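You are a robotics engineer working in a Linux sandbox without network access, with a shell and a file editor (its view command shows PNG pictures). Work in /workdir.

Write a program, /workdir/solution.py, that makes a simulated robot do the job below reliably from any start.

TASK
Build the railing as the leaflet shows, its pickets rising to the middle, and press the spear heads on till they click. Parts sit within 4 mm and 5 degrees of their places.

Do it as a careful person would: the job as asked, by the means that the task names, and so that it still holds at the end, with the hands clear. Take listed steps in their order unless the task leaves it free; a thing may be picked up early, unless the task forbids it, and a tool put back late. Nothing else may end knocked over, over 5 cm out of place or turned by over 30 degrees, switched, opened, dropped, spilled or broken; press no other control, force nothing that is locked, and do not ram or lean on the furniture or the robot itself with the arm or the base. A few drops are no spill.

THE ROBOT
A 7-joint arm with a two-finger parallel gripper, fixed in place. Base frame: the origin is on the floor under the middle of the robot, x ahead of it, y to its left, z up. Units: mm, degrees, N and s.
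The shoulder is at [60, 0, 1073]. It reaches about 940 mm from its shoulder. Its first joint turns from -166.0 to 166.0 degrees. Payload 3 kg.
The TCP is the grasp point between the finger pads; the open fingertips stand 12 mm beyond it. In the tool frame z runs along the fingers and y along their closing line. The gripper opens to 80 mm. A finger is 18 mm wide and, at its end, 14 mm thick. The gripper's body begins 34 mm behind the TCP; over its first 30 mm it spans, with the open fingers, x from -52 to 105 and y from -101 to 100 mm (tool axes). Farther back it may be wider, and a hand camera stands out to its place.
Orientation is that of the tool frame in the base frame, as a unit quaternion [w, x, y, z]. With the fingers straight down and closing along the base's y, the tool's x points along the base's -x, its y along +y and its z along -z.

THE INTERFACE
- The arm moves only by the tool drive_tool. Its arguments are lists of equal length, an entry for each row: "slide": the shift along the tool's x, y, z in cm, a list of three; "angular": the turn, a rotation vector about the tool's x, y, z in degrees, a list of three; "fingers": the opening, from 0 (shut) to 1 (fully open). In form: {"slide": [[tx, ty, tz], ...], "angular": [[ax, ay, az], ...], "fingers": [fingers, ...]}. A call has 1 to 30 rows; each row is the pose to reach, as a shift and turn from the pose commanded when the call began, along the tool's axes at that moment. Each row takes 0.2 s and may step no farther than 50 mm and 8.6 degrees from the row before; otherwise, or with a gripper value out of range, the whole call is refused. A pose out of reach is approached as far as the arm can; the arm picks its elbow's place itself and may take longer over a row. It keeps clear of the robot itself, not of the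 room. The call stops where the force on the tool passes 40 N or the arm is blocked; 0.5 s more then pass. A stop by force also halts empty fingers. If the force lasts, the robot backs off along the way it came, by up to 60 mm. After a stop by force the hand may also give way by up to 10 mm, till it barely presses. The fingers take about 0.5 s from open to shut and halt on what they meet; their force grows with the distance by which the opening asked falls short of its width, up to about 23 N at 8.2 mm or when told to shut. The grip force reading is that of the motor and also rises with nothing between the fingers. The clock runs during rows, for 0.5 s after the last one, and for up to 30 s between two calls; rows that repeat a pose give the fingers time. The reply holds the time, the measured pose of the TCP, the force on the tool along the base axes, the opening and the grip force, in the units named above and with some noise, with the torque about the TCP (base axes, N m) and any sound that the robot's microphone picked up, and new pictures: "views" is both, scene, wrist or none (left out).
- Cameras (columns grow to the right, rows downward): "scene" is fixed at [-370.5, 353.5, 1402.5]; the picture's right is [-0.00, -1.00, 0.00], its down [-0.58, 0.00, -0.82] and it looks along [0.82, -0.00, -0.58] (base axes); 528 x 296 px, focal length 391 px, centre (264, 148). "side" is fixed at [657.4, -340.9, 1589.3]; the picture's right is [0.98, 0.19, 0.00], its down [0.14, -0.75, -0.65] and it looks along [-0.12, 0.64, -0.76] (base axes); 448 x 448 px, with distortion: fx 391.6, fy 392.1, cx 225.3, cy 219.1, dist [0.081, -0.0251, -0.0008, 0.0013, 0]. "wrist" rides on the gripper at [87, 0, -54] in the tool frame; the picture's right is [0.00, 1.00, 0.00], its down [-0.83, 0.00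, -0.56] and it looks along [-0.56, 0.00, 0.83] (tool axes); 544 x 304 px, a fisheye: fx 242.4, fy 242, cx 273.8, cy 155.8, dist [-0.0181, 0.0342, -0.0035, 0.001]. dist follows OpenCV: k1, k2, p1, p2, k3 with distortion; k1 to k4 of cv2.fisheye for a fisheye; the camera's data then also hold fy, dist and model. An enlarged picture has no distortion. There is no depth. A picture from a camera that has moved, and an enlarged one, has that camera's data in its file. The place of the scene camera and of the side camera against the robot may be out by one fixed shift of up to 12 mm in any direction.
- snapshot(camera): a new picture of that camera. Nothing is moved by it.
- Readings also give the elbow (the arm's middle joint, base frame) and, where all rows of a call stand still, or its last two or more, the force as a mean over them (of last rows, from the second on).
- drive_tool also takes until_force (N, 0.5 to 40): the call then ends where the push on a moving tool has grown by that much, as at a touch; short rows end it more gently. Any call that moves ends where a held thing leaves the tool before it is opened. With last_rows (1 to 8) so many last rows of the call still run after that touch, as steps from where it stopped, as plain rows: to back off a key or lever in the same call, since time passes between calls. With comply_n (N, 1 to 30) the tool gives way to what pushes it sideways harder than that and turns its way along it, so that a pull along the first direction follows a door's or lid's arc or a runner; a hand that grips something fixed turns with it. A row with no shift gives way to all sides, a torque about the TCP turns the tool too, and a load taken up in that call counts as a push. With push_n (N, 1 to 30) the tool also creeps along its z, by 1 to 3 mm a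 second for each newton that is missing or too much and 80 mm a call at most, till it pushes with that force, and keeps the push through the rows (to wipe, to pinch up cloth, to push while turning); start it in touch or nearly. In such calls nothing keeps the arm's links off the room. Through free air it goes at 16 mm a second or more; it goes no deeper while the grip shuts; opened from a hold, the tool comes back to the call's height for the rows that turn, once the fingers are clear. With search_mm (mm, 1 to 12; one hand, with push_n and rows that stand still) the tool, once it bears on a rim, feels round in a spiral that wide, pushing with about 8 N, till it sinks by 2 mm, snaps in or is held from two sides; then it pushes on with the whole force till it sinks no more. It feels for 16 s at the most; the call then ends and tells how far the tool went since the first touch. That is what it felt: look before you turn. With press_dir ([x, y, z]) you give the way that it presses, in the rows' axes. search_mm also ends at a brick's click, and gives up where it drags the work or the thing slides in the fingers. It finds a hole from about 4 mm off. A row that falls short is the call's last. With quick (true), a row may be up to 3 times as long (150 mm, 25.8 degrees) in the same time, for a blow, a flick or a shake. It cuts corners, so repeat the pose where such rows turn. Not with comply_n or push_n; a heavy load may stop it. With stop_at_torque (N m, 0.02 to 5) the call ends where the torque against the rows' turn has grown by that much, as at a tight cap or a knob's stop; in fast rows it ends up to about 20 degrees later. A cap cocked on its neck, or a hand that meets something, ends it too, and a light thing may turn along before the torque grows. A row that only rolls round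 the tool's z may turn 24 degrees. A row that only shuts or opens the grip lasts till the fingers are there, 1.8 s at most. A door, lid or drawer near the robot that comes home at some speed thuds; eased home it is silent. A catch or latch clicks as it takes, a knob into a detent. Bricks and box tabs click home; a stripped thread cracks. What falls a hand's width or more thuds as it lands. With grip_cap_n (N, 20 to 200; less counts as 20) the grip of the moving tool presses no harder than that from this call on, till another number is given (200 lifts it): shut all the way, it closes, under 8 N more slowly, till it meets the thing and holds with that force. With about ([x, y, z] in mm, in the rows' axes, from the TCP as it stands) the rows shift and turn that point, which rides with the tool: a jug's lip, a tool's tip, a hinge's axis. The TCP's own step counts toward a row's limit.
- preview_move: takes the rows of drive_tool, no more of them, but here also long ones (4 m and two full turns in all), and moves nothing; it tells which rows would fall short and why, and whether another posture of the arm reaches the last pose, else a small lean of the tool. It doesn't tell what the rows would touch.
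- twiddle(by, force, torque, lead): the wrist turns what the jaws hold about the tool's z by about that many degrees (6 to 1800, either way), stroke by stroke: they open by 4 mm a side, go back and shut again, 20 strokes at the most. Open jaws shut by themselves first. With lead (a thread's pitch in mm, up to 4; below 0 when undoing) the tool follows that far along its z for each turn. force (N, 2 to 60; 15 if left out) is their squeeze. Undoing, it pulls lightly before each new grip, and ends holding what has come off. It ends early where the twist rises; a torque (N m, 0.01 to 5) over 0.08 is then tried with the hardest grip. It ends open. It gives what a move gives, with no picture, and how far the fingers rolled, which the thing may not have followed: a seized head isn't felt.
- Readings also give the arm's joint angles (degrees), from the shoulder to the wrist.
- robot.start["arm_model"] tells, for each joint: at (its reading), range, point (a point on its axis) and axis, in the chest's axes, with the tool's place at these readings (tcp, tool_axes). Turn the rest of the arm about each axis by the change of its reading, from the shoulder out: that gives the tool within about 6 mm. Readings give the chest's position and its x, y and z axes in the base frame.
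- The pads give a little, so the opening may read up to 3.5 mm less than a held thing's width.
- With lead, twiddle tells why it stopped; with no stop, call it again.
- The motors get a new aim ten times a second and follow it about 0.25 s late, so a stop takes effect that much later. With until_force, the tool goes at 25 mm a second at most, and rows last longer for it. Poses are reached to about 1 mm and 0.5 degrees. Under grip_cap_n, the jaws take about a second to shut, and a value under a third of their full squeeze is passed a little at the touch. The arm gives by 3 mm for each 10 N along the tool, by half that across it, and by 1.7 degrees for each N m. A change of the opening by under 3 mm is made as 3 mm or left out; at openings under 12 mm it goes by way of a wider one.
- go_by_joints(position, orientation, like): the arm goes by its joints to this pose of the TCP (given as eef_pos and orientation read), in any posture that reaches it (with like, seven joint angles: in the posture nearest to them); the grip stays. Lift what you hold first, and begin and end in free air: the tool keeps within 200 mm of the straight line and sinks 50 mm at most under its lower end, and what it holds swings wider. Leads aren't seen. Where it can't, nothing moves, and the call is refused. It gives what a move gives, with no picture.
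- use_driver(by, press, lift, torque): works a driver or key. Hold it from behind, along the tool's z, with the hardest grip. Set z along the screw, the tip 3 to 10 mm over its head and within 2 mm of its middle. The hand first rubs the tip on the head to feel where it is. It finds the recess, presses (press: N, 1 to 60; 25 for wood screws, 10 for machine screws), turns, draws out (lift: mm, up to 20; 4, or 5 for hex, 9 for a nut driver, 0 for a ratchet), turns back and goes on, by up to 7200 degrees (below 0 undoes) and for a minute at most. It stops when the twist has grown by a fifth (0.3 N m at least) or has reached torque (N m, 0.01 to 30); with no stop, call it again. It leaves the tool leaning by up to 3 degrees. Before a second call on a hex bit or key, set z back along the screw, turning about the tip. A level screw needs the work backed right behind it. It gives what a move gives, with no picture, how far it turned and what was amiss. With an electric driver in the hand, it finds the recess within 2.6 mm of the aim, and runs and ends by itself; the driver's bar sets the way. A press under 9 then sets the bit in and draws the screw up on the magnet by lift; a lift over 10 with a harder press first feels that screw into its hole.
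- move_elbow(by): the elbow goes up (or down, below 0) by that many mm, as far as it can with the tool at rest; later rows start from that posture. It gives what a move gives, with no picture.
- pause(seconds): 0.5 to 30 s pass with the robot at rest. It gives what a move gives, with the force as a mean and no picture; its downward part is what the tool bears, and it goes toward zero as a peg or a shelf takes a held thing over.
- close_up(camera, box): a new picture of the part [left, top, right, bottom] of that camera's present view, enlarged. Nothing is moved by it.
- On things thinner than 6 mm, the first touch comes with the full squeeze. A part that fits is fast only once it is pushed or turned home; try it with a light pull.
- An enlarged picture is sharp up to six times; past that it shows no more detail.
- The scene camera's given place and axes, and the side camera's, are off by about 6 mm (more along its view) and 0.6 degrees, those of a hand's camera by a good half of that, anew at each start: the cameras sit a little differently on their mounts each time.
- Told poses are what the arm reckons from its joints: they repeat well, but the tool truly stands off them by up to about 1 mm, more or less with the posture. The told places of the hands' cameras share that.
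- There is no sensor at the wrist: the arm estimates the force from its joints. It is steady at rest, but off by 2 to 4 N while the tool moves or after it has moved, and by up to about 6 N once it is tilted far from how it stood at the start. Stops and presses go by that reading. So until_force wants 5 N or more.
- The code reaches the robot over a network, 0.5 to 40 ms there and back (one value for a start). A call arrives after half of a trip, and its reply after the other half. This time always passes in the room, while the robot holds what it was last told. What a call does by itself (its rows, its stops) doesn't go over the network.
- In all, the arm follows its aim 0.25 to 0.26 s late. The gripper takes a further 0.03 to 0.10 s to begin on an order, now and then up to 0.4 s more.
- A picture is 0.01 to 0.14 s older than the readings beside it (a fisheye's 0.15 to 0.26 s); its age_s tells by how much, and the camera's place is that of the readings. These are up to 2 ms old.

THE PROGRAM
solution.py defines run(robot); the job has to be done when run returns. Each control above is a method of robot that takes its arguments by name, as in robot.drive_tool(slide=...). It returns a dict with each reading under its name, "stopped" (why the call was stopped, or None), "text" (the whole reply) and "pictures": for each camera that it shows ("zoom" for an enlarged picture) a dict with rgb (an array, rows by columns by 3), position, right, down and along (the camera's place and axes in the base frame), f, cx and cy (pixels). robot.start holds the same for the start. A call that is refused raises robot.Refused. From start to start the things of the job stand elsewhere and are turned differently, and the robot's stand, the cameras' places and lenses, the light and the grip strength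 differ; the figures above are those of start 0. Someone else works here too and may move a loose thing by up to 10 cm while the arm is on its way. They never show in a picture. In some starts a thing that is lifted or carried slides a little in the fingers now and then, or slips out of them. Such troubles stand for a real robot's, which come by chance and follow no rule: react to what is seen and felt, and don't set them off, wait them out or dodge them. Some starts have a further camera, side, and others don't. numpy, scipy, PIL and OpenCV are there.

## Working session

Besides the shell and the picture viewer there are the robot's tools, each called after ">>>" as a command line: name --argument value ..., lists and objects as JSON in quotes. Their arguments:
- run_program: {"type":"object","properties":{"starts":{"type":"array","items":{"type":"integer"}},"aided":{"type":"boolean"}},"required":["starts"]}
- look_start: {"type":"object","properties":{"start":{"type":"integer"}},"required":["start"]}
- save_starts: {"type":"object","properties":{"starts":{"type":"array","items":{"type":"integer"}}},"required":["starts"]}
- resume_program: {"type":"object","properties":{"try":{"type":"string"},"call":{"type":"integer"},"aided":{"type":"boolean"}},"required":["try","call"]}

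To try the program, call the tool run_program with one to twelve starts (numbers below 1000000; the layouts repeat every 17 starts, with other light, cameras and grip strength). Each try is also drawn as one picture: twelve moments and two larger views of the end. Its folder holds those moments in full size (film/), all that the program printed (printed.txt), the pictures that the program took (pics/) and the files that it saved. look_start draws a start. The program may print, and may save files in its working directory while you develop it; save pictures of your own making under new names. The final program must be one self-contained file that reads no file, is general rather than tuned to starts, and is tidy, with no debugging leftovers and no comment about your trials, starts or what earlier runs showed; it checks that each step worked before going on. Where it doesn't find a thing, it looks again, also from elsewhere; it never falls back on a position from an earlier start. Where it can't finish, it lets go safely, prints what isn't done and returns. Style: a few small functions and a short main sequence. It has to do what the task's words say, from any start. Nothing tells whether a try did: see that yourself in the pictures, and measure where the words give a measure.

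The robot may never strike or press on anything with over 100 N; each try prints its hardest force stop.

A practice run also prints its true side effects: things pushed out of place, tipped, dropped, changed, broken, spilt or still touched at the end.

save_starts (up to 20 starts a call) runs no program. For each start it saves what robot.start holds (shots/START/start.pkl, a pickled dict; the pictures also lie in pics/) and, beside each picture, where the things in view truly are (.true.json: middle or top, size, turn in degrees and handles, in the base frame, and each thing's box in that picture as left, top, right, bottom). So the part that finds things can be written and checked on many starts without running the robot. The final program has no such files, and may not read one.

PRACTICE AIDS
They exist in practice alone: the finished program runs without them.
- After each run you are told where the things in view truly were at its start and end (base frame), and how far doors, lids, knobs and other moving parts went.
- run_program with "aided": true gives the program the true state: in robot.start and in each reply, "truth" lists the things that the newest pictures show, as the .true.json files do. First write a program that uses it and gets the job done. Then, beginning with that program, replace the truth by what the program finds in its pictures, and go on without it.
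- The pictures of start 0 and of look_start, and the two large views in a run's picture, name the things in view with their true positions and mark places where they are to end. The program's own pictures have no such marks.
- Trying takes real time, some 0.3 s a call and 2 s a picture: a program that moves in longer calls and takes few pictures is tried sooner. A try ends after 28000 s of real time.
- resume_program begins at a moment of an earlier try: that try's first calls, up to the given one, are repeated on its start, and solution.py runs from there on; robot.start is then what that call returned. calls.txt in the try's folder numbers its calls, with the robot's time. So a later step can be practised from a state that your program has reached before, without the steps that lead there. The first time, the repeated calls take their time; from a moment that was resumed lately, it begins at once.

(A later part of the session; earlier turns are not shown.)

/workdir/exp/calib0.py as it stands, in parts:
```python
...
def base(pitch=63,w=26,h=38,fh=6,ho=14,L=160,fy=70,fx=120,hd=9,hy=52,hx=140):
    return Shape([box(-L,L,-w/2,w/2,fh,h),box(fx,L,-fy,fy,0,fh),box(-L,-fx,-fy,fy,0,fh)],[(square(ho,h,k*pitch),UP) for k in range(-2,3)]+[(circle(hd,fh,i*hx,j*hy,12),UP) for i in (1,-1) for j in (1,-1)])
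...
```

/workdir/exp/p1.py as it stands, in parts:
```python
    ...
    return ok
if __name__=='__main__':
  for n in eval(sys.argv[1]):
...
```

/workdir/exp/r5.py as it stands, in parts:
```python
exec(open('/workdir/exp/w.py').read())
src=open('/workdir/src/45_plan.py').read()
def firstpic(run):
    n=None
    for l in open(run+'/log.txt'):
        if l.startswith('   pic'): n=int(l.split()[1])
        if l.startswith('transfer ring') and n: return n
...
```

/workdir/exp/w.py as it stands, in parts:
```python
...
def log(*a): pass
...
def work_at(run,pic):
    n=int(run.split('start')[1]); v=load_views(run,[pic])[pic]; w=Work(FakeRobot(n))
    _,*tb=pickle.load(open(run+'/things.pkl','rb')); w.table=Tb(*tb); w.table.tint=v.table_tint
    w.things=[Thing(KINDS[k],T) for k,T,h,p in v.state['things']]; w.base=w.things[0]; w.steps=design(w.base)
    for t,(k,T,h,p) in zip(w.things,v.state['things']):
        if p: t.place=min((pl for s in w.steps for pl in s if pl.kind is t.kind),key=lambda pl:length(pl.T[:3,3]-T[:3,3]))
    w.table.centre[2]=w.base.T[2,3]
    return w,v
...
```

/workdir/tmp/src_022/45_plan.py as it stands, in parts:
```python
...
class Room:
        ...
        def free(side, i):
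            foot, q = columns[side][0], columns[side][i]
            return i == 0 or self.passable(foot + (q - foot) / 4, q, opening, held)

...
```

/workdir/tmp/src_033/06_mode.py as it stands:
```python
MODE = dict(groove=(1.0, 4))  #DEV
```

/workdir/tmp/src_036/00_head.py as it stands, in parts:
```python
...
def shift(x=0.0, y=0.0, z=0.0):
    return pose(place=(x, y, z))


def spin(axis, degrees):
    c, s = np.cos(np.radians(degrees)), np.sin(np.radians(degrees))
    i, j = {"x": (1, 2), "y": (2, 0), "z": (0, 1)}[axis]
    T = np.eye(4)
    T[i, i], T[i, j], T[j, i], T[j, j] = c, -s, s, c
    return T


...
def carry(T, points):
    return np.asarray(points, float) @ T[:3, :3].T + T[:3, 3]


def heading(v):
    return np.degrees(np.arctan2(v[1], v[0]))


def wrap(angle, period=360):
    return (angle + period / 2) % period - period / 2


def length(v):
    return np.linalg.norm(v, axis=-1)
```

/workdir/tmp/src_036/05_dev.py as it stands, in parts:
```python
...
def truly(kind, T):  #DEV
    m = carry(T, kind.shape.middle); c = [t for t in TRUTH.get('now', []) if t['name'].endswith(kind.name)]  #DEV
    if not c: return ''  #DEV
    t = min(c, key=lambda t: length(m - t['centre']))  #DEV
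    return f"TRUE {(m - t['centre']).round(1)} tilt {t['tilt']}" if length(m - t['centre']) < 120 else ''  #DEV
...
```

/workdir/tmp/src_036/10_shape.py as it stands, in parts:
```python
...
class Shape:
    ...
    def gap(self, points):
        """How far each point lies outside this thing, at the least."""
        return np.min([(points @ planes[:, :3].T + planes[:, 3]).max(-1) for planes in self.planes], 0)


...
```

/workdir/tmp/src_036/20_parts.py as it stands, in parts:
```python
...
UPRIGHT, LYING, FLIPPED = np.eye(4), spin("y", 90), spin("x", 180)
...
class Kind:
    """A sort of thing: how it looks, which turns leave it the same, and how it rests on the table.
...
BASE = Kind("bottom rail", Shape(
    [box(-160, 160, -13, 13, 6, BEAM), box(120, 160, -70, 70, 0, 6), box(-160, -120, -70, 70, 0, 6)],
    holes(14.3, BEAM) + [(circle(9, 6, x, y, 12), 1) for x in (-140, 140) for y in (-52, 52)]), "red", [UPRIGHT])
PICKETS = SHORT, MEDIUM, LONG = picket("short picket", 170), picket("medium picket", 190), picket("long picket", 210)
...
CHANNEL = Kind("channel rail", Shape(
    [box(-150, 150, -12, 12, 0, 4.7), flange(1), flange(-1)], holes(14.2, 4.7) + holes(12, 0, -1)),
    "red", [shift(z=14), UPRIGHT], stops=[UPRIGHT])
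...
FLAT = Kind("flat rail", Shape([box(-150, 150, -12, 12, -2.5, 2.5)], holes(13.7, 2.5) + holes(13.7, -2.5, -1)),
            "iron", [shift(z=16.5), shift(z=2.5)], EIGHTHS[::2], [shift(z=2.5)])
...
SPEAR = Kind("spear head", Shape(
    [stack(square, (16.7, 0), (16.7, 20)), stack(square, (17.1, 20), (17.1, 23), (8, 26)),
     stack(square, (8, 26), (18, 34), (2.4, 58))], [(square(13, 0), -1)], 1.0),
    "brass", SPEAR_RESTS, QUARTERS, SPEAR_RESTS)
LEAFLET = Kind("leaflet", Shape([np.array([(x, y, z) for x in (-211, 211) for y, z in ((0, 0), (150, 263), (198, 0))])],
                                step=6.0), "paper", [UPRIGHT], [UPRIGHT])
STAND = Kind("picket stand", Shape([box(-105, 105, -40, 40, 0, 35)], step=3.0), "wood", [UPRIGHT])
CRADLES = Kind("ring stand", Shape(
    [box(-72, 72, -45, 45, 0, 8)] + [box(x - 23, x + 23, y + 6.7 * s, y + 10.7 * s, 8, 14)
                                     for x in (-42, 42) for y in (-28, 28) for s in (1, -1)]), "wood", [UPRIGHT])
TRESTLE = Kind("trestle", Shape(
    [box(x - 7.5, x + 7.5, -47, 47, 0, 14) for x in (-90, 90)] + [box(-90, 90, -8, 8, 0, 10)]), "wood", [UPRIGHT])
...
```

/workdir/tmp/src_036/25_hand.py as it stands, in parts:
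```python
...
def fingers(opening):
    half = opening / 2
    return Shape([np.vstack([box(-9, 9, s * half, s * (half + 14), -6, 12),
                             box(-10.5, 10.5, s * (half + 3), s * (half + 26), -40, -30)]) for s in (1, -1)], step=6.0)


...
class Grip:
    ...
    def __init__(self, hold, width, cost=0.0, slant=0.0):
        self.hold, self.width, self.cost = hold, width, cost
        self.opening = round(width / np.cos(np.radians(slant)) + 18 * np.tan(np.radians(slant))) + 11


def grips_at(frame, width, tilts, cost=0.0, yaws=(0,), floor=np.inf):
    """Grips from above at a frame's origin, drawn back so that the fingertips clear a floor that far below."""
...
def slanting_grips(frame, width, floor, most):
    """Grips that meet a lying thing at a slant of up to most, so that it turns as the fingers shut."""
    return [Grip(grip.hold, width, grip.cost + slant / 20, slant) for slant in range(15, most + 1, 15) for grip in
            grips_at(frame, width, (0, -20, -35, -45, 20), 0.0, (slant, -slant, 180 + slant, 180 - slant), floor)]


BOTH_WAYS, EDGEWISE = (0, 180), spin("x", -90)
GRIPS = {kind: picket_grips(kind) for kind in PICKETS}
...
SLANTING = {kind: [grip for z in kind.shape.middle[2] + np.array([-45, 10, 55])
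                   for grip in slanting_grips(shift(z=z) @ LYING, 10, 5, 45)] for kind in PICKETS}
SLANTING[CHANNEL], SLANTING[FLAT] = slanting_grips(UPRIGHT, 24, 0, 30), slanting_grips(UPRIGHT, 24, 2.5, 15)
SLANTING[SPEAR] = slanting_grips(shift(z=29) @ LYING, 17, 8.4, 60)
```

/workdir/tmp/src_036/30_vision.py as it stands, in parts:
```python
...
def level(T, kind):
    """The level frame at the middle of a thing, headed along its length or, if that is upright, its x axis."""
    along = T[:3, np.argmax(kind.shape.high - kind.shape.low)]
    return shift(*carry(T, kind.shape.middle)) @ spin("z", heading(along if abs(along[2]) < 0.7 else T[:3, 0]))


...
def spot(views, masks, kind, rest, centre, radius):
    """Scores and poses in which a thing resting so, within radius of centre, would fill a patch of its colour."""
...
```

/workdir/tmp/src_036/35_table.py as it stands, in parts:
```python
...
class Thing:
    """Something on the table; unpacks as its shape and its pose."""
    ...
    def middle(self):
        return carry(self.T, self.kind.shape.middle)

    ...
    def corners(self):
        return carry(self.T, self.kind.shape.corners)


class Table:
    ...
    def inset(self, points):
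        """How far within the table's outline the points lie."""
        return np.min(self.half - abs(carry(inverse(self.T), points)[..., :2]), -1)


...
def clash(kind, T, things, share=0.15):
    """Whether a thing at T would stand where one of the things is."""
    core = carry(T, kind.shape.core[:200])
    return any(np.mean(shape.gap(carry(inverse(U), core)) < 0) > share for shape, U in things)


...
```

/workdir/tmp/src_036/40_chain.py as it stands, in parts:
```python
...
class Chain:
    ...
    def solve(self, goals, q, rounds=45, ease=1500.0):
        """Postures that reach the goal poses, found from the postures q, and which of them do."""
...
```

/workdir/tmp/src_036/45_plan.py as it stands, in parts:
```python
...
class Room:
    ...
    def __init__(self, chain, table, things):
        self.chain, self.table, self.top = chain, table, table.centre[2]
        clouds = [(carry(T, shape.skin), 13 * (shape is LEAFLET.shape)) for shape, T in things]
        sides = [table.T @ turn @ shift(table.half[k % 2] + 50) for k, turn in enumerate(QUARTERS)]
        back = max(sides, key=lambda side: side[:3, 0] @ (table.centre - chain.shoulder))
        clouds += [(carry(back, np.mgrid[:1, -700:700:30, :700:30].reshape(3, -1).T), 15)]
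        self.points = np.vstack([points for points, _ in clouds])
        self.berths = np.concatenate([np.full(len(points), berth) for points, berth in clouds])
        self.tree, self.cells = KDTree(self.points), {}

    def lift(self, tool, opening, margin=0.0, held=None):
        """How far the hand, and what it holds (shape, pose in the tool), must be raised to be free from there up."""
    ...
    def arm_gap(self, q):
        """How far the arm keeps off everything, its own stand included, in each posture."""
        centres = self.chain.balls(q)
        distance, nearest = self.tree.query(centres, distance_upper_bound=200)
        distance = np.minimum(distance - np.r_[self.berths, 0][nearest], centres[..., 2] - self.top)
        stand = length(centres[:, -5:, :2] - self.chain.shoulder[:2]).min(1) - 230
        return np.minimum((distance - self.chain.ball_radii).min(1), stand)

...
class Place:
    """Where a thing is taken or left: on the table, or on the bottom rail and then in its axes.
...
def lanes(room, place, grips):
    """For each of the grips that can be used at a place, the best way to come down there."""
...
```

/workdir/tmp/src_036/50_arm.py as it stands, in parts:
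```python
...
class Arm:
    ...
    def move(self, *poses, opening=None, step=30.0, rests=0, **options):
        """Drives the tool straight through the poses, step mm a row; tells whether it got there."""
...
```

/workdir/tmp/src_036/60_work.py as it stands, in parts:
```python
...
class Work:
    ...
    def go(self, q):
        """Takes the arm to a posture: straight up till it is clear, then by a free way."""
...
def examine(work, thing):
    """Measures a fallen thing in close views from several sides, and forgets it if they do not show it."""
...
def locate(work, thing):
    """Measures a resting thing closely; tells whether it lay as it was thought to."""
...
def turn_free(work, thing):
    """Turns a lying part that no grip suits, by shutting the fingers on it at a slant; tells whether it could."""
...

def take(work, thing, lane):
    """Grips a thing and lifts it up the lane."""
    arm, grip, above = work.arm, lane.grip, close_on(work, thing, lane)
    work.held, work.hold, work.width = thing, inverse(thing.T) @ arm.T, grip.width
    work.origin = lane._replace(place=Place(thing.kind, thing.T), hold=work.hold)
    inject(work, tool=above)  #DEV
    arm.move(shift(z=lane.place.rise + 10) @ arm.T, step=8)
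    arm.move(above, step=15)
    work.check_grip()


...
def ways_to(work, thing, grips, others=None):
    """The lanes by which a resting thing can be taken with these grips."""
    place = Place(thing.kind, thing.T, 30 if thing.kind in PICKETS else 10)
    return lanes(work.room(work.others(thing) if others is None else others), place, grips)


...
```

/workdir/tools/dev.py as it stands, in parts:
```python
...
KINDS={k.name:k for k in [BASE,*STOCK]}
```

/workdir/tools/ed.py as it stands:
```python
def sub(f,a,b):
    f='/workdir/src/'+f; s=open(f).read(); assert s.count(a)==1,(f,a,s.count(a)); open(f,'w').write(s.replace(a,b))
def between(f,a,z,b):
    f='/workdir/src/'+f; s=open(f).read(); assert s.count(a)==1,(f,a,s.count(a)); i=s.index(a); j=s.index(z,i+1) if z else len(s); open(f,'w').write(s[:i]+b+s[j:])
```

View /workdir/tmp/a.png

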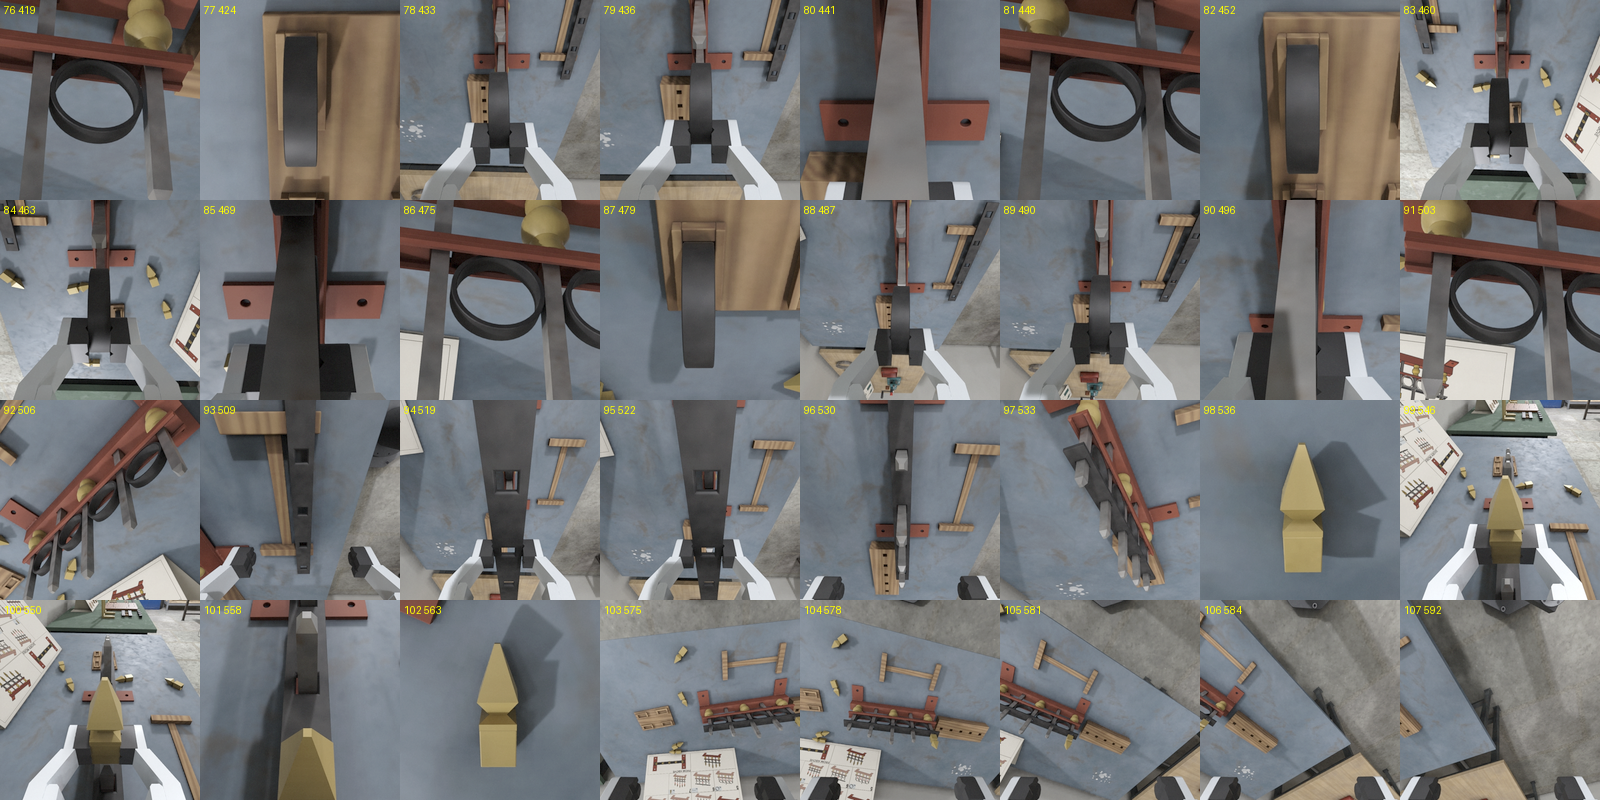

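```bash
cd /workdir && cat tools/ed.py; sed -n 205,240p src/60_work.py; sed -n 385,400p src/60_work.py; sed -n 445,501p src/60_work.py; cat src/06_mode.py; ls exp | tr '\n' ' '
```

```text
def sub(f,a,b):
    f='/workdir/src/'+f; s=open(f).read(); assert s.count(a)==1,(f,a,s.count(a)); open(f,'w').write(s.replace(a,b))
def between(f,a,z,b):
    f='/workdir/src/'+f; s=open(f).read(); assert s.count(a)==1,(f,a,s.count(a)); i=s.index(a); j=s.index(z,i+1) if z else len(s); open(f,'w').write(s[:i]+b+s[j:])
    if reached:
        arm.fingers(0)
    if not (reached and max(grip.width - 4.5, grip.width / 2) < arm.gap < grip.width + 2.5):
        arm.fingers(grip.opening)
        arm.move(above, step=15)
        grip.cost += 0.5
        work.lose(thing, "was missed by the fingers")
    return above


def turn_free(work, thing):
    """Turns a lying part that no grip suits, by shutting the fingers on it at a slant; tells whether it could."""
    kind, room = thing.kind, work.room(work.others(thing))

    def turned(tool):
        slant = wrap(heading(tool[:3, 1]) - heading(level(thing.T, kind)[:3, 1]), 180)
        return shift(*tool[:3, 3]) @ spin("z", slant) @ shift(*-tool[:3, 3]) @ thing.T

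    for _ in range(3):
        picks = [lane for lane in lanes(room, Place(kind, thing.T), SLANTING.get(kind, ())).values()
                 if not clash(kind, turned(thing.T @ lane.hold), work.others(thing), 0)]
        if not picks:
            return False
        lane = min(picks, key=lambda lane: lane.cost)
        log('TURN FREE', kind.name, SLANTING[kind].index(lane.grip), lane.cost, apart(thing.T, turned(thing.T @ lane.hold)))  #DEV
        work.go(lane.q)
        if locate(work, thing):
            break
    above = close_on(work, thing, lane)
    thing.T = turned(work.arm.T)
    work.arm.fingers(lane.grip.width + 11)
    work.arm.move(above, step=15)
    work.arm.fingers(80)
    return True


            costs = [(lane.cost + onward[grip].cost, thing) for thing in parts
                     for grip, lane in ways_to(work, thing, onward).items()]
            if costs:
                return min(costs, key=lambda entry: entry[0])[1], onward
    return None, None


def free_one(work, places):
    """Turns one of the parts for these places so that it can be gripped, or else has them all sought anew."""
    parts = [thing for kind in dict.fromkeys(place.kind for place in places) for thing in work.loose(kind)]
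    if not any(turn_free(work, thing) for thing in parts):
        for thing in parts:
            work.forget(thing)
        raise Trouble(f"no {places[0].kind.name} is in sight and within reach")


    if work.held:
        put_back(work)
    survey(work, turn, places)
    for thing in [thing for thing in work.things if thing.doubtful]:
        examine(work, thing)


def build(work, steps):
    """Carries out the steps in their order, and goes on after a trouble as long as there are not too many."""
    early, troubles, unsure = shut_in(work, steps), 0, False
    for _ in range(90):
        places = next((places for places in steps if open_places(work, places)), None)
        if places is None:
            return
        try:
            if unsure:
                recover(work, 9 * (troubles % 3 - 1), open_places(work, places))
                early, unsure = shut_in(work, steps), False
            else:
                early = [thing for thing in early
                         if thing in work.loose(thing.kind) and not bring_forward(work, thing, steps)]
                advance(work, places)
        except Trouble as trouble:
            troubles, unsure = troubles + 1, True
            log('TROUBLE', trouble)  #DEV
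            if too_many(work, trouble): raise  #DEV
            if troubles > 15:
                raise
    raise Trouble("the work is not getting on")


def stand_clear(work):
    """Puts back what is still held, and takes the hand well away."""
    try:
        if work.held:
            put_back(work)
        work.go(lookouts(work.arm)[2])
    except (Trouble, work.arm.robot.Refused) as trouble:
        print(f"The hand could not be taken away: {trouble}.")


def run(robot):
    robot = Spy(robot)  #DEV
    work, steps = Work(robot), []
    try:
        get_bearings(work)
        plan_drops(work)  #DEV
        steps = design(work.base)
        build(work, steps)
        for thing in amiss(work, work.built(), False):
            print(f"Not confirmed: a {thing.kind.name} was not seen in its place at the end.")
    except (Trouble, robot.Refused) as trouble:
        left = [place.kind.name for places in steps for place in open_places(work, places)]
        print(f"Stopped because {trouble}. Not done: {', '.join(left) or 'the railing'}.")
    if work.table:
        stand_clear(work)
    log('end', work.arm.reply['clock'], time.process_time())  #DEV
MODE = dict()  #DEV
arm.py base.py c1.py c2.py calib0.py col.py d1.py d2.py d3.py d4.py d5.py d6.py data.py dims.py e2.py e3.py e4.py e5.py e6.py e7.py f1.py f2.py f3.py g1.py h1.py h2.py l1.py l2.py l3.py l4.py l5.py m1.py map.py p1.py p2.py p3.py p4.py q1.py q2.py r1.py r10.py r2.py r3.py r4.py r5.py r6.py r7.py r8.py r9.py s1.py s2.py s3.py s4.py s5.py s6.py s7.py s8.py w.py w1.py w2.py w3.py w4.py w5.py x1.py x2.py x3.py 
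```

```bash
cd /workdir && export OMP_NUM_THREADS=1 OPENBLAS_NUM_THREADS=1 && cat > /tmp/e.py <<'E'
exec(open('/workdir/tools/ed.py').read())
sub('25_hand.py','''        self.opening = round(width / np.cos(np.radians(slant)) + 18 * np.tan(np.radians(slant))) + 11
''','''        self.opening = width and round(width / np.cos(np.radians(slant)) + 18 * np.tan(np.radians(slant))) + 11
''')
sub('25_hand.py','''BOTH_WAYS, EDGEWISE =''','''def presses(frame, height, lengthwise, crosswise):
    """Ways to set the shut fingers on a lying thing, at places on its top, which is that high over the frame."""
    return [grip for x, y in itertools.product(lengthwise, crosswise) for grip in
            grips_at(frame @ shift(x, y, height), 0, (0, -20, -40), abs(x) / 100 + abs(y) / 20, (0, 90, 180, 270), 0)]


BOTH_WAYS, EDGEWISE =''')
sub('25_hand.py','''SLANTING[SPEAR] = slanting_grips(shift(z=29) @ LYING, 17, 8.4, 60)
''','''SLANTING[SPEAR] = slanting_grips(shift(z=29) @ LYING, 17, 8.4, 60)
PRESSES = {kind: presses(shift(z=kind.shape.middle[2]) @ LYING, 5, (-60, 0, 60), (-6, 0, 6)) for kind in PICKETS}
PRESSES |= {kind: presses(UPRIGHT, kind.shape.high[2], (-96, 0, 96), (-9, 0, 9)) for kind in (CHANNEL, FLAT)}
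PRESSES[SPEAR] = presses(shift(z=22) @ LYING, 8.6, (0,), (-8, 0, 8))
''')
sub('45_plan.py','''        clouds = [(carry(T, shape.skin), 13 * (shape is LEAFLET.shape)) for shape, T in things]
''','''        clouds = [(carry(T, shape.skin), np.minimum(shape.skin[:, 2] / 4, 13) * (shape is LEAFLET.shape))
                  for shape, T in things]
''')
sub('60_work.py','''def take(work, thing, lane):''','''def drags(work, thing):
    """The shifts, best first, that would draw a lying part along the table to where it has more room."""
    skin, others = carry(thing.T, thing.kind.shape.skin), work.others(thing)

    def space(way):
        return min(work.table.inset(skin + way).min(), *(shape.gap(carry(inverse(T), skin + way)).min()
                                                          for shape, T in others))

    def merit(way):
        return min(space(way), 50) - abs(length((thing.middle + way - work.arm.chain.shoulder)[:2]) - 560) / 4

    ways = [carry(spin("z", angle), (far, 0, 0)) for angle in range(0, 360, 20) for far in (30, 60, 100)]
    least, tight = merit(np.zeros(3)) + 6, min(space(np.zeros(3)), 2) - 0.5
    return [way for way in sorted(ways, key=lambda way: length(way) / 10 - merit(way))
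            if merit(way) > least and all(space(way * k / 6) > tight for k in range(1, 7))]


def plan_drag(work, thing):
    """A lane that sets the fingers on a lying part, and a shift by which they can draw it; or None."""
    room = work.room(work.others(thing))
    picks = sorted(lanes(room, Place(thing.kind, thing.T), PRESSES.get(thing.kind, ())).values(), key=lambda lane: lane.cost)
    for way, lane in itertools.product(drags(work, thing) if picks else (), picks[:12]):
        tools = np.array([shift(*way * k / 6) @ thing.T @ lane.hold for k in range(1, 7)])
        if not any(room.lift(tool, 0) for tool in tools):
            q, works = room.chain.solve(tools, [lane.q] * 6, rounds=20, ease=0)
            if works.all() and room.arm_gap(q).min() > 8:
                return lane, way
    return None, None


def drag_free(work, thing):
    """Presses the shut fingers on a lying part that no grip suits, and draws it into the open; tells whether it could."""
    arm = work.arm
    for _ in range(3):
        lane, way = plan_drag(work, thing)
        if lane is None:
            return False
        log('DRAG', thing.kind.name, PRESSES[thing.kind].index(lane.grip), lane.cost, way, truly(thing.kind, thing.T))  #DEV
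        work.go(lane.q)
        if locate(work, thing):
            break
    tool = thing.T @ lane.hold
    above = shift(z=arm.T[2, 3] - tool[2, 3]) @ tool
    arm.move(above, opening=0, rests=3)
    if arm.move(shift(z=2) @ tool, step=10, until_force=8):
        arm.move(shift(z=-4) @ tool, step=1, rests=1)
        start = arm.T
        arm.move(shift(*way) @ start, step=4, until_force=20)
        thing.T = shift(*(arm.T - start)[:2, 3]) @ thing.T
    arm.move(shift(z=above[2, 3] - arm.T[2, 3]) @ arm.T, step=15)
    arm.fingers(80)
    return True


def take(work, thing, lane):''')
sub('60_work.py','''    """Turns one of the parts for these places so that it can be gripped, or else has them all sought anew."""''','''    """Turns or drags one of the parts for these places so that it can be gripped, or else has them all sought anew."""''')
sub('60_work.py','''    if not any(turn_free(work, thing) for thing in parts):''','''    if not any(free(work, thing) for free in (turn_free, drag_free) for thing in parts):''')
E
python /tmp/e.py && cat > exp/mc.py <<'E'
exec(open('/workdir/exp/w.py').read())
import sys
def first_pic(run,name,nth=0):
    pic=0;k=0
    for l in open(run+'/log.txt'):
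        if l.startswith('   pic'): pic=int(l.split()[1])
        if l.startswith('  held '+name):
            if k==nth: return pic
            k+=1
def gap_to(kind,T,things):
    s=carry(T,kind.shape.skin); return min(sh.gap(carry(inverse(U),s)).min() for sh,U in things)
def sample(w,kind,rest,rng,near):
    obs=[t for t in w.things if t.kind in (LEAFLET,STAND,CRADLES,TRESTLE,BASE)]
    solid=[t for t in w.things if t.kind is not kind or t.place]
    while True:
        o=obs[rng.integers(len(obs))]
        yaw=heading(o.T[:3,0])+(90*rng.integers(4)+rng.normal()*4 if rng.random()<.5 else rng.uniform(0,360))
        c=near[rng.integers(len(near))][:2]+rng.normal(size=2)*130
        R=spin('z',yaw)@rest; T=shift(*c,w.table.centre[2])@shift(*-carry(R,kind.shape.middle)[:2])@R
        if w.table.inset(carry(T,kind.shape.middle))<20: continue
        g=gap_to(kind,T,[o])
        if not 0<g<rng.uniform(2,20) or gap_to(kind,T,solid)<0: continue
        return T,o
def slant_ok(w,t):
    room=w.room(w.others(t))
    def turned(tool):
        slant = wrap(heading(tool[:3, 1]) - heading(level(t.T, t.kind)[:3, 1]), 180)
        return shift(*tool[:3, 3]) @ spin("z", slant) @ shift(*-tool[:3, 3]) @ t.T
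    return any(not clash(t.kind,turned(t.T@l.hold),w.others(t),0) for l in lanes(room,Place(t.kind,t.T),SLANTING.get(t.kind,())).values())
if __name__=='__main__':
  rng=np.random.default_rng(1); name=sys.argv[1]; ri=int(sys.argv[2]); N=int(sys.argv[3]); kind=KINDS[name]; res={}; bad=[]
  for run in sorted(glob.glob('runs/036_start*')):
    pic=first_pic(run,name); w,v=work_at(run,pic)
    t=[t for t,s in zip(w.things,v.state['things']) if s[2]][0]
    w0,v0=work_at(run,pic-1); orig=w0.things[w.things.index(t)].middle
    w.things.remove(t)
    for i in range(N):
        T,o=sample(w,kind,kind.rests[ri],rng,[orig,(orig+w.base.middle)/2,w.base.middle]); t=Thing(kind,T)
        if gap_to(kind,T,w.things)<0: continue
        w.things.append(t); r='grip'
        if not ways_to(w,t,GRIPS[kind]):
            r='slant' if slant_ok(w,t) else 'none'
            for k in range(3 if r=='none' else 0):
                lane,way=plan_drag(w,t)
                if lane is None: r='none' if k==0 else 'dragfail'; break
                t.T=shift(*way)@t.T
                if ways_to(w,t,GRIPS[kind]) or slant_ok(w,t): r=f'drag{k+1}'; break
                r='dragfail'
        if r in('none','dragfail'): bad.append((run,pic,name,T)); print(run[-3:],r,o.kind.name,'r',length(carry(T,kind.shape.middle)[:2]-w.arm.chain.shoulder[:2]).round(),'in base',carry(inverse(w.base.T)@T,kind.shape.middle)[:2].round(),flush=True)
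        res.setdefault(o.kind.name,[]).append(r); w.things.remove(t)
  import collections
  for k,v in res.items(): print(name,ri,k,dict(collections.Counter(v)))
  pickle.dump(bad,open(f'tmp/bad_{name.split()[0]}{ri}.pkl','wb')); print('cpu',time.process_time())
E
(timeout 550 python exp/mc.py "spear head" 0 12 > tmp/mc1.txt 2>&1 &) ; timeout 550 python exp/mc.py "collar" 1 10 > tmp/mc2.txt 2>&1; sleep 5; cat tmp/mc1.txt tmp/mc2.txt
```

```text
123 dragfail picket stand r 751.0 in base [ 185. -122.]
123 none picket stand r 715.0 in base [174. -88.]
124 none bottom rail r 785.0 in base [-99. -84.]
125 none picket stand r 762.0 in base [53. 51.]
125 none picket stand r 775.0 in base [63. 68.]
125 none leaflet r 938.0 in base [243. -86.]
125 none leaflet r 795.0 in base [101. -82.]
125 none bottom rail r 879.0 in base [162. 108.]
126 none ring stand r 718.0 in base [-200.  -36.]
126 none bottom rail r 722.0 in base [-99. -67.]
126 none bottom rail r 689.0 in base [ 56. -45.]
126 none bottom rail r 667.0 in base [-173.    9.]
126 none bottom rail r 698.0 in base [-45. -50.]
126 none bottom rail r 727.0 in base [-172.  -54.]
126 none leaflet r 742.0 in base [-46. -94.]
122 none picket stand r 747.0 in base [ 203. -105.]
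122 none picket stand r 710.0 in base [340.  11.]
122 none leaflet r 830.0 in base [ -15. -237.]
122 none picket stand r 755.0 in base [ 195. -116.]
122 none trestle r 517.0 in base [156. 126.]
123 none trestle r 507.0 in base [108. 109.]
123 none bottom rail r 559.0 in base [99. 51.]
124 none leaflet r 989.0 in base [-160. -278.]
124 none picket stand r 770.0 in base [ 178. -118.]
124 none bottom rail r 631.0 in base [180.  21.]
125 none bottom rail r 887.0 in base [173.  92.]
125 none picket stand r 712.0 in base [-5. 84.]
125 none leaflet r 789.0 in base [  94. -119.]
125 none bottom rail r 810.0 in base [102.  54.]
125 none bottom rail r 800.0 in base [93. 50.]
125 none bottom rail r 619.0 in base [-91.  44.]
125 none bottom rail r 651.0 in base [-58.  42.]
126 none picket stand r 863.0 in base [ 389. -142.]
126 none leaflet r 732.0 in base [-58. -83.]
126 none bottom rail r 754.0 in base [-188.  -78.]
127 none bottom rail r 559.0 in base [36. 42.]
127 none bottom rail r 580.0 in base [93. 43.]
127 none bottom rail r 616.0 in base [-73. -42.]
127 none bottom rail r 611.0 in base [-83. -39.]
127 none bottom rail r 592.0 in base [177.  76.]
129 none picket stand r 836.0 in base [455. -40.]
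129 none leaflet r 831.0 in base [-242. -116.]
129 none bottom rail r 719.0 in base [ 64. -44.]
129 none leaflet r 818.0 in base [ -69. -140.]
129 none leaflet r 814.0 in base [-109. -131.]
collar 1 picket stand {'none': 7, 'grip': 24}
collar 1 leaflet {'none': 7, 'grip': 1}
collar 1 bottom rail {'grip': 22, 'none': 14}
collar 1 trestle {'none': 2, 'grip': 2}
cpu 88.894883801
```

```bash
cd /workdir && export OMP_NUM_THREADS=1 OPENBLAS_NUM_THREADS=1 && tail -6 tmp/mc1.txt; cat > /tmp/e.py <<'E'
exec(open('/workdir/tools/ed.py').read())
between('25_hand.py','def presses(','BOTH_WAYS, EDGEWISE =','')
between('25_hand.py','PRESSES = {',None,'')
between('60_work.py','def drags(','def take(','''def clutches(thing, floor):
    """Rough ways to get hold of a lying part from any side: round a small one, with shut fingers on a long one."""
    skin, own, tilts = carry(thing.T, thing.kind.shape.skin), inverse(thing.T), (0, -20, -35, -50)
    if thing.kind.shape.radius < 40:
        return [grip for bearing in range(0, 360, 15) for grip in
                grips_at(own @ shift(*thing.middle), 2 * abs((skin - thing.middle) @ spin("z", bearing)[:3, 1]).max(),
                         tilts, 0.0, [bearing], thing.middle[2] - floor)]
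    spots = carry(level(thing.T, thing.kind), list(itertools.product((-60, 0, 60), (-7, 0, 7), [0])))
    tops = [skin[length(skin[:, :2] - spot[:2]) < 14, 2].max(initial=floor) for spot in spots]
    return [grip for spot, top in zip(spots, tops) if top > floor for grip in
            grips_at(own @ shift(*spot[:2], top), 0, tilts, length(spot - thing.middle) / 100, range(0, 360, 20), 0)]


def drags(work, thing):
    """The shifts, best first, that would draw a lying part along the table to where it has more room."""
    skin, others = carry(thing.T, thing.kind.shape.skin), work.others(thing)

    def space(way):
        gaps = [shape.gap(carry(inverse(T), skin + way)).min() for shape, T in others]
        return min(work.table.inset(skin + way).min(), *gaps)

    def merit(way):
        return min(space(way), 60) - abs(length((thing.middle + way - work.arm.chain.shoulder)[:2]) - 560) / 4

    ways = [carry(spin("z", angle), (far, 0, 0)) for angle in range(0, 360, 20) for far in (30, 60, 100)]
    least, tight = merit(np.zeros(3)) + 6, np.clip(space(np.zeros(3)), -3, 2) - 0.5
    return [way for way in sorted(ways, key=lambda way: length(way) / 10 - merit(way))
            if merit(way) > least and all(space(way * k / 6) > tight for k in range(1, 7))]


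def plan_drag(work, thing):
    """A lane to a rough hold on a lying part, and a shift by which the hand can then draw it; or None for both."""
    kind, room = thing.kind, work.room(work.others(thing))
    place = Place(Kind(kind.name, kind.shape, kind.colour, kind.rests, [UPRIGHT]), thing.T)
    picks = sorted(lanes(room, place, clutches(thing, room.top)).values(), key=lambda lane: lane.cost)
    for way, lane in itertools.product(drags(work, thing) if picks else (), picks[:12]):
        tools = np.array([shift(*way * k / 6) @ thing.T @ lane.hold for k in range(1, 7)])
        if not any(room.lift(tool, lane.grip.opening) for tool in tools):
            q, works = room.chain.solve(tools, [lane.q] * 6, rounds=20, ease=0)
            if works.all() and room.arm_gap(q).min() > 8:
                return lane, way
    return None, None


def drag_free(work, thing):
    """Draws a lying part that no grip suits into the open, and measures it there; tells whether it could."""
    arm, (lane, way) = work.arm, plan_drag(work, thing)
    if lane is None:
        return False
    log('DRAG', thing.kind.name, lane.grip.opening, lane.cost, way, truly(thing.kind, thing.T))  #DEV
    work.go(lane.q)
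    if not locate(work, thing):
        return True
    tool = thing.T @ lane.hold
    above = shift(z=arm.T[2, 3] - tool[2, 3]) @ tool
    arm.move(above, opening=lane.grip.opening, rests=3)
    if arm.move(tool, step=10, until_force=8):
        arm.move(shift(z=0 if lane.grip.width else -4) @ tool, opening=0, step=1, rests=3)
        arm.move(shift(*way) @ arm.T, step=4, until_force=20)
        thing.T = shift(*(arm.T - tool)[:2, 3]) @ thing.T
        arm.fingers(lane.grip.opening)
    arm.move(shift(z=above[2, 3] - arm.T[2, 3]) @ arm.T, step=15)
    arm.fingers(80)
    examine(work, thing)
    return True


''')
E
python /tmp/e.py; (timeout 550 python exp/mc.py "spear head" 0 12 > tmp/mc1.txt 2>&1 &) ; timeout 550 python exp/mc.py "collar" 1 10 > tmp/mc2.txt 2>&1; sleep 40; cat tmp/mc1.txt tmp/mc2.txt
```

```text
spear head 0 leaflet {'grip': 7, 'none': 5, 'drag1': 2, 'slant': 1}
spear head 0 trestle {'grip': 11, 'slant': 2, 'drag1': 2, 'none': 1}
spear head 0 bottom rail {'grip': 27, 'drag1': 5, 'slant': 4, 'none': 8}
spear head 0 picket stand {'dragfail': 1, 'none': 3, 'drag1': 1}
spear head 0 ring stand {'grip': 13, 'none': 1}
cpu 100.440733331
122 none bottom rail r 566.0 in base [-85.  27.]
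122 none bottom rail r 559.0 in base [-73.  33.]
123 none picket stand r 751.0 in base [ 185. -122.]
123 none picket stand r 715.0 in base [174. -88.]
123 none bottom rail r 646.0 in base [ 96. -41.]
123 none bottom rail r 621.0 in base [-86. -40.]
124 none bottom rail r 785.0 in base [-99. -84.]
124 none trestle r 498.0 in base [109. 158.]
124 none trestle r 532.0 in base [-47. 169.]
125 none picket stand r 762.0 in base [53. 51.]
125 none picket stand r 775.0 in base [63. 68.]
125 none leaflet r 938.0 in base [243. -86.]
125 none leaflet r 795.0 in base [101. -82.]
125 none leaflet r 835.0 in base [  69. -431.]
125 none bottom rail r 879.0 in base [162. 108.]
126 none ring stand r 718.0 in base [-200.  -36.]
126 none bottom rail r 722.0 in base [-99. -67.]
126 none bottom rail r 689.0 in base [ 56. -45.]
126 none bottom rail r 667.0 in base [-173.    9.]
126 none bottom rail r 698.0 in base [-45. -50.]
126 none bottom rail r 727.0 in base [-172.  -54.]
126 none leaflet r 742.0 in base [-46. -94.]
129 none leaflet r 822.0 in base [-124. -137.]
147 none leaflet r 918.0 in base [ 153. -132.]
147 none bottom rail r 863.0 in base [100. -68.]
147 none trestle r 597.0 in base [-171.   -6.]
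spear head 0 leaflet {'grip': 7, 'none': 6, 'slant': 1, 'drag1': 1}
spear head 0 trestle {'grip': 11, 'slant': 2, 'none': 3}
spear head 0 bottom rail {'grip': 27, 'drag1': 1, 'none': 12, 'slant': 4}
spear head 0 picket stand {'none': 4, 'drag1': 1}
spear head 0 ring stand {'grip': 13, 'none': 1}
cpu 83.430247668
122 none picket stand r 747.0 in base [ 203. -105.]
122 none leaflet r 830.0 in base [ -15. -237.]
122 none picket stand r 755.0 in base [ 195. -116.]
122 none trestle r 517.0 in base [156. 126.]
123 none bottom rail r 559.0 in base [99. 51.]
124 none leaflet r 989.0 in base [-160. -278.]
124 none picket stand r 770.0 in base [ 178. -118.]
124 none bottom rail r 631.0 in base [180.  21.]
125 none bottom rail r 887.0 in base [173.  92.]
125 none bottom rail r 810.0 in base [102.  54.]
125 none bottom rail r 800.0 in base [93. 50.]
125 none bottom rail r 619.0 in base [-91.  44.]
125 none bottom rail r 651.0 in base [-58.  42.]
126 none picket stand r 863.0 in base [ 389. -142.]
126 none leaflet r 732.0 in base [-58. -83.]
126 none bottom rail r 754.0 in base [-188.  -78.]
127 none bottom rail r 580.0 in base [93. 43.]
127 none bottom rail r 616.0 in base [-73. -42.]
127 none bottom rail r 611.0 in base [-83. -39.]
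129 none picket stand r 836.0 in base [455. -40.]
129 none leaflet r 831.0 in base [-242. -116.]
129 none bottom rail r 719.0 in base [ 64. -44.]
129 none leaflet r 818.0 in base [ -69. -140.]
129 none leaflet r 814.0 in base [-109. -131.]
collar 1 picket stand {'none': 5, 'grip': 24, 'drag1': 2}
collar 1 leaflet {'none': 6, 'grip': 1, 'drag1': 1}
collar 1 bottom rail {'grip': 22, 'none': 12, 'drag1': 2}
collar 1 trestle {'none': 1, 'grip': 2, 'drag1': 1}
cpu 120.717713419
```

```bash
cd /workdir && export OMP_NUM_THREADS=1 OPENBLAS_NUM_THREADS=1 && cat > exp/mc2.py <<'E'
import sys
sys.argv=sys.argv[:2]; __name__='x'
exec(open('/workdir/exp/mc.py').read())
bad=pickle.load(open(sys.argv[1],'rb')); ims=[]
for run,pic,name,T in bad:
    kind=KINDS[name]; w,v=work_at(run,pic)
    t=[t for t,s in zip(w.things,v.state['things']) if s[2]][0]; w.things.remove(t)
    t=Thing(kind,T); w.things.append(t); room=w.room(w.others(t))
    place = Place(Kind(kind.name, kind.shape, kind.colour, kind.rests, [UPRIGHT]), t.T)
    G=clutches(t,room.top); free=sum(room.lift(T@g.hold,g.opening)<=2 for g in G)
    P=grips_at(inverse(T)@shift(*t.middle[:2],t.corners[:,2].max()),0,(0,-20,-35,-50,-65),0,range(0,360,15),0)
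    pfree=sum(room.lift(T@g.hold,g.opening)<=2 for g in P)
    print(len(ims),run[-3:],carry(inverse(w.base.T)@T,kind.shape.middle)[:2].round(),'free',free,'lanes',len(lanes(room,place,G)),'press free',pfree,'lanes',len(lanes(room,place,P)),'drags',len(drags(w,t)))
    im=np.full((260,260,3),255,'u1'); c=t.middle; a=heading(c-w.arm.chain.shoulder); F=inverse(shift(*c)@spin('z',a))
    Pp=lambda p:(130-carry(F,np.atleast_2d(p))[:,1::-1]*0.6).round().astype(np.int32)
    for th in w.things:
        for so in th.kind.shape.solids: cv2.polylines(im,[cv2.convexHull(Pp(carry(th.T,so)))],True,(0,160,0) if th is t else (0,0,200))
    cv2.putText(im,str(len(ims)),(4,14),0,.5,(0,0,0)); cv2.rectangle(im,(0,0),(259,259),(0,0,0)); ims.append(im)
while len(ims)%6: ims.append(0*ims[0])
cv2.imwrite('tmp/a.png',np.vstack([np.hstack(ims[i:i+6]) for i in range(0,len(ims),6)]))
E
rm -f tmp/a.png; python exp/mc2.py tmp/bad_collar1.pkl
```

```text
0 122 [ 203. -105.] free 1 lanes 0 press free 60 lanes 24 drags 19
1 122 [ -15. -237.] free 2 lanes 0 press free 4 lanes 0 drags 29
2 122 [ 195. -116.] free 7 lanes 0 press free 84 lanes 40 drags 21
3 122 [156. 126.] free 0 lanes 0 press free 93 lanes 86 drags 10
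4 123 [99. 51.] free 0 lanes 0 press free 14 lanes 9 drags 4
5 124 [-160. -278.] free 0 lanes 0 press free 0 lanes 0 drags 22
6 124 [ 178. -118.] free 12 lanes 0 press free 42 lanes 10 drags 26
7 124 [180.  21.] free 2 lanes 2 press free 48 lanes 47 drags 14
8 125 [173.  92.] free 40 lanes 0 press free 68 lanes 0 drags 33
9 125 [102.  54.] free 0 lanes 0 press free 19 lanes 0 drags 8
10 125 [93. 50.] free 0 lanes 0 press free 13 lanes 1 drags 10
11 125 [-91.  44.] free 0 lanes 0 press free 14 lanes 12 drags 5
12 125 [-58.  42.] free 0 lanes 0 press free 8 lanes 8 drags 14
13 126 [ 389. -142.] free 27 lanes 0 press free 101 lanes 9 drags 28
14 126 [-58. -83.] free 0 lanes 0 press free 1 lanes 0 drags 17
15 126 [-188.  -78.] free 0 lanes 0 press free 0 lanes 0 drags 1
16 127 [93. 43.] free 0 lanes 0 press free 8 lanes 8 drags 8
17 127 [-73. -42.] free 3 lanes 0 press free 11 lanes 2 drags 16
18 127 [-83. -39.] free 0 lanes 0 press free 10 lanes 7 drags 12
19 129 [455. -40.] free 5 lanes 0 press free 104 lanes 24 drags 24
20 129 [-242. -116.] free 0 lanes 0 press free 9 lanes 2 drags 21
21 129 [ 64. -44.] free 3 lanes 0 press free 11 lanes 0 drags 16
22 129 [ -69. -140.] free 5 lanes 0 press free 17 lanes 0 drags 27
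23 129 [-109. -131.] free 2 lanes 0 press free 5 lanes 0 drags 20
```

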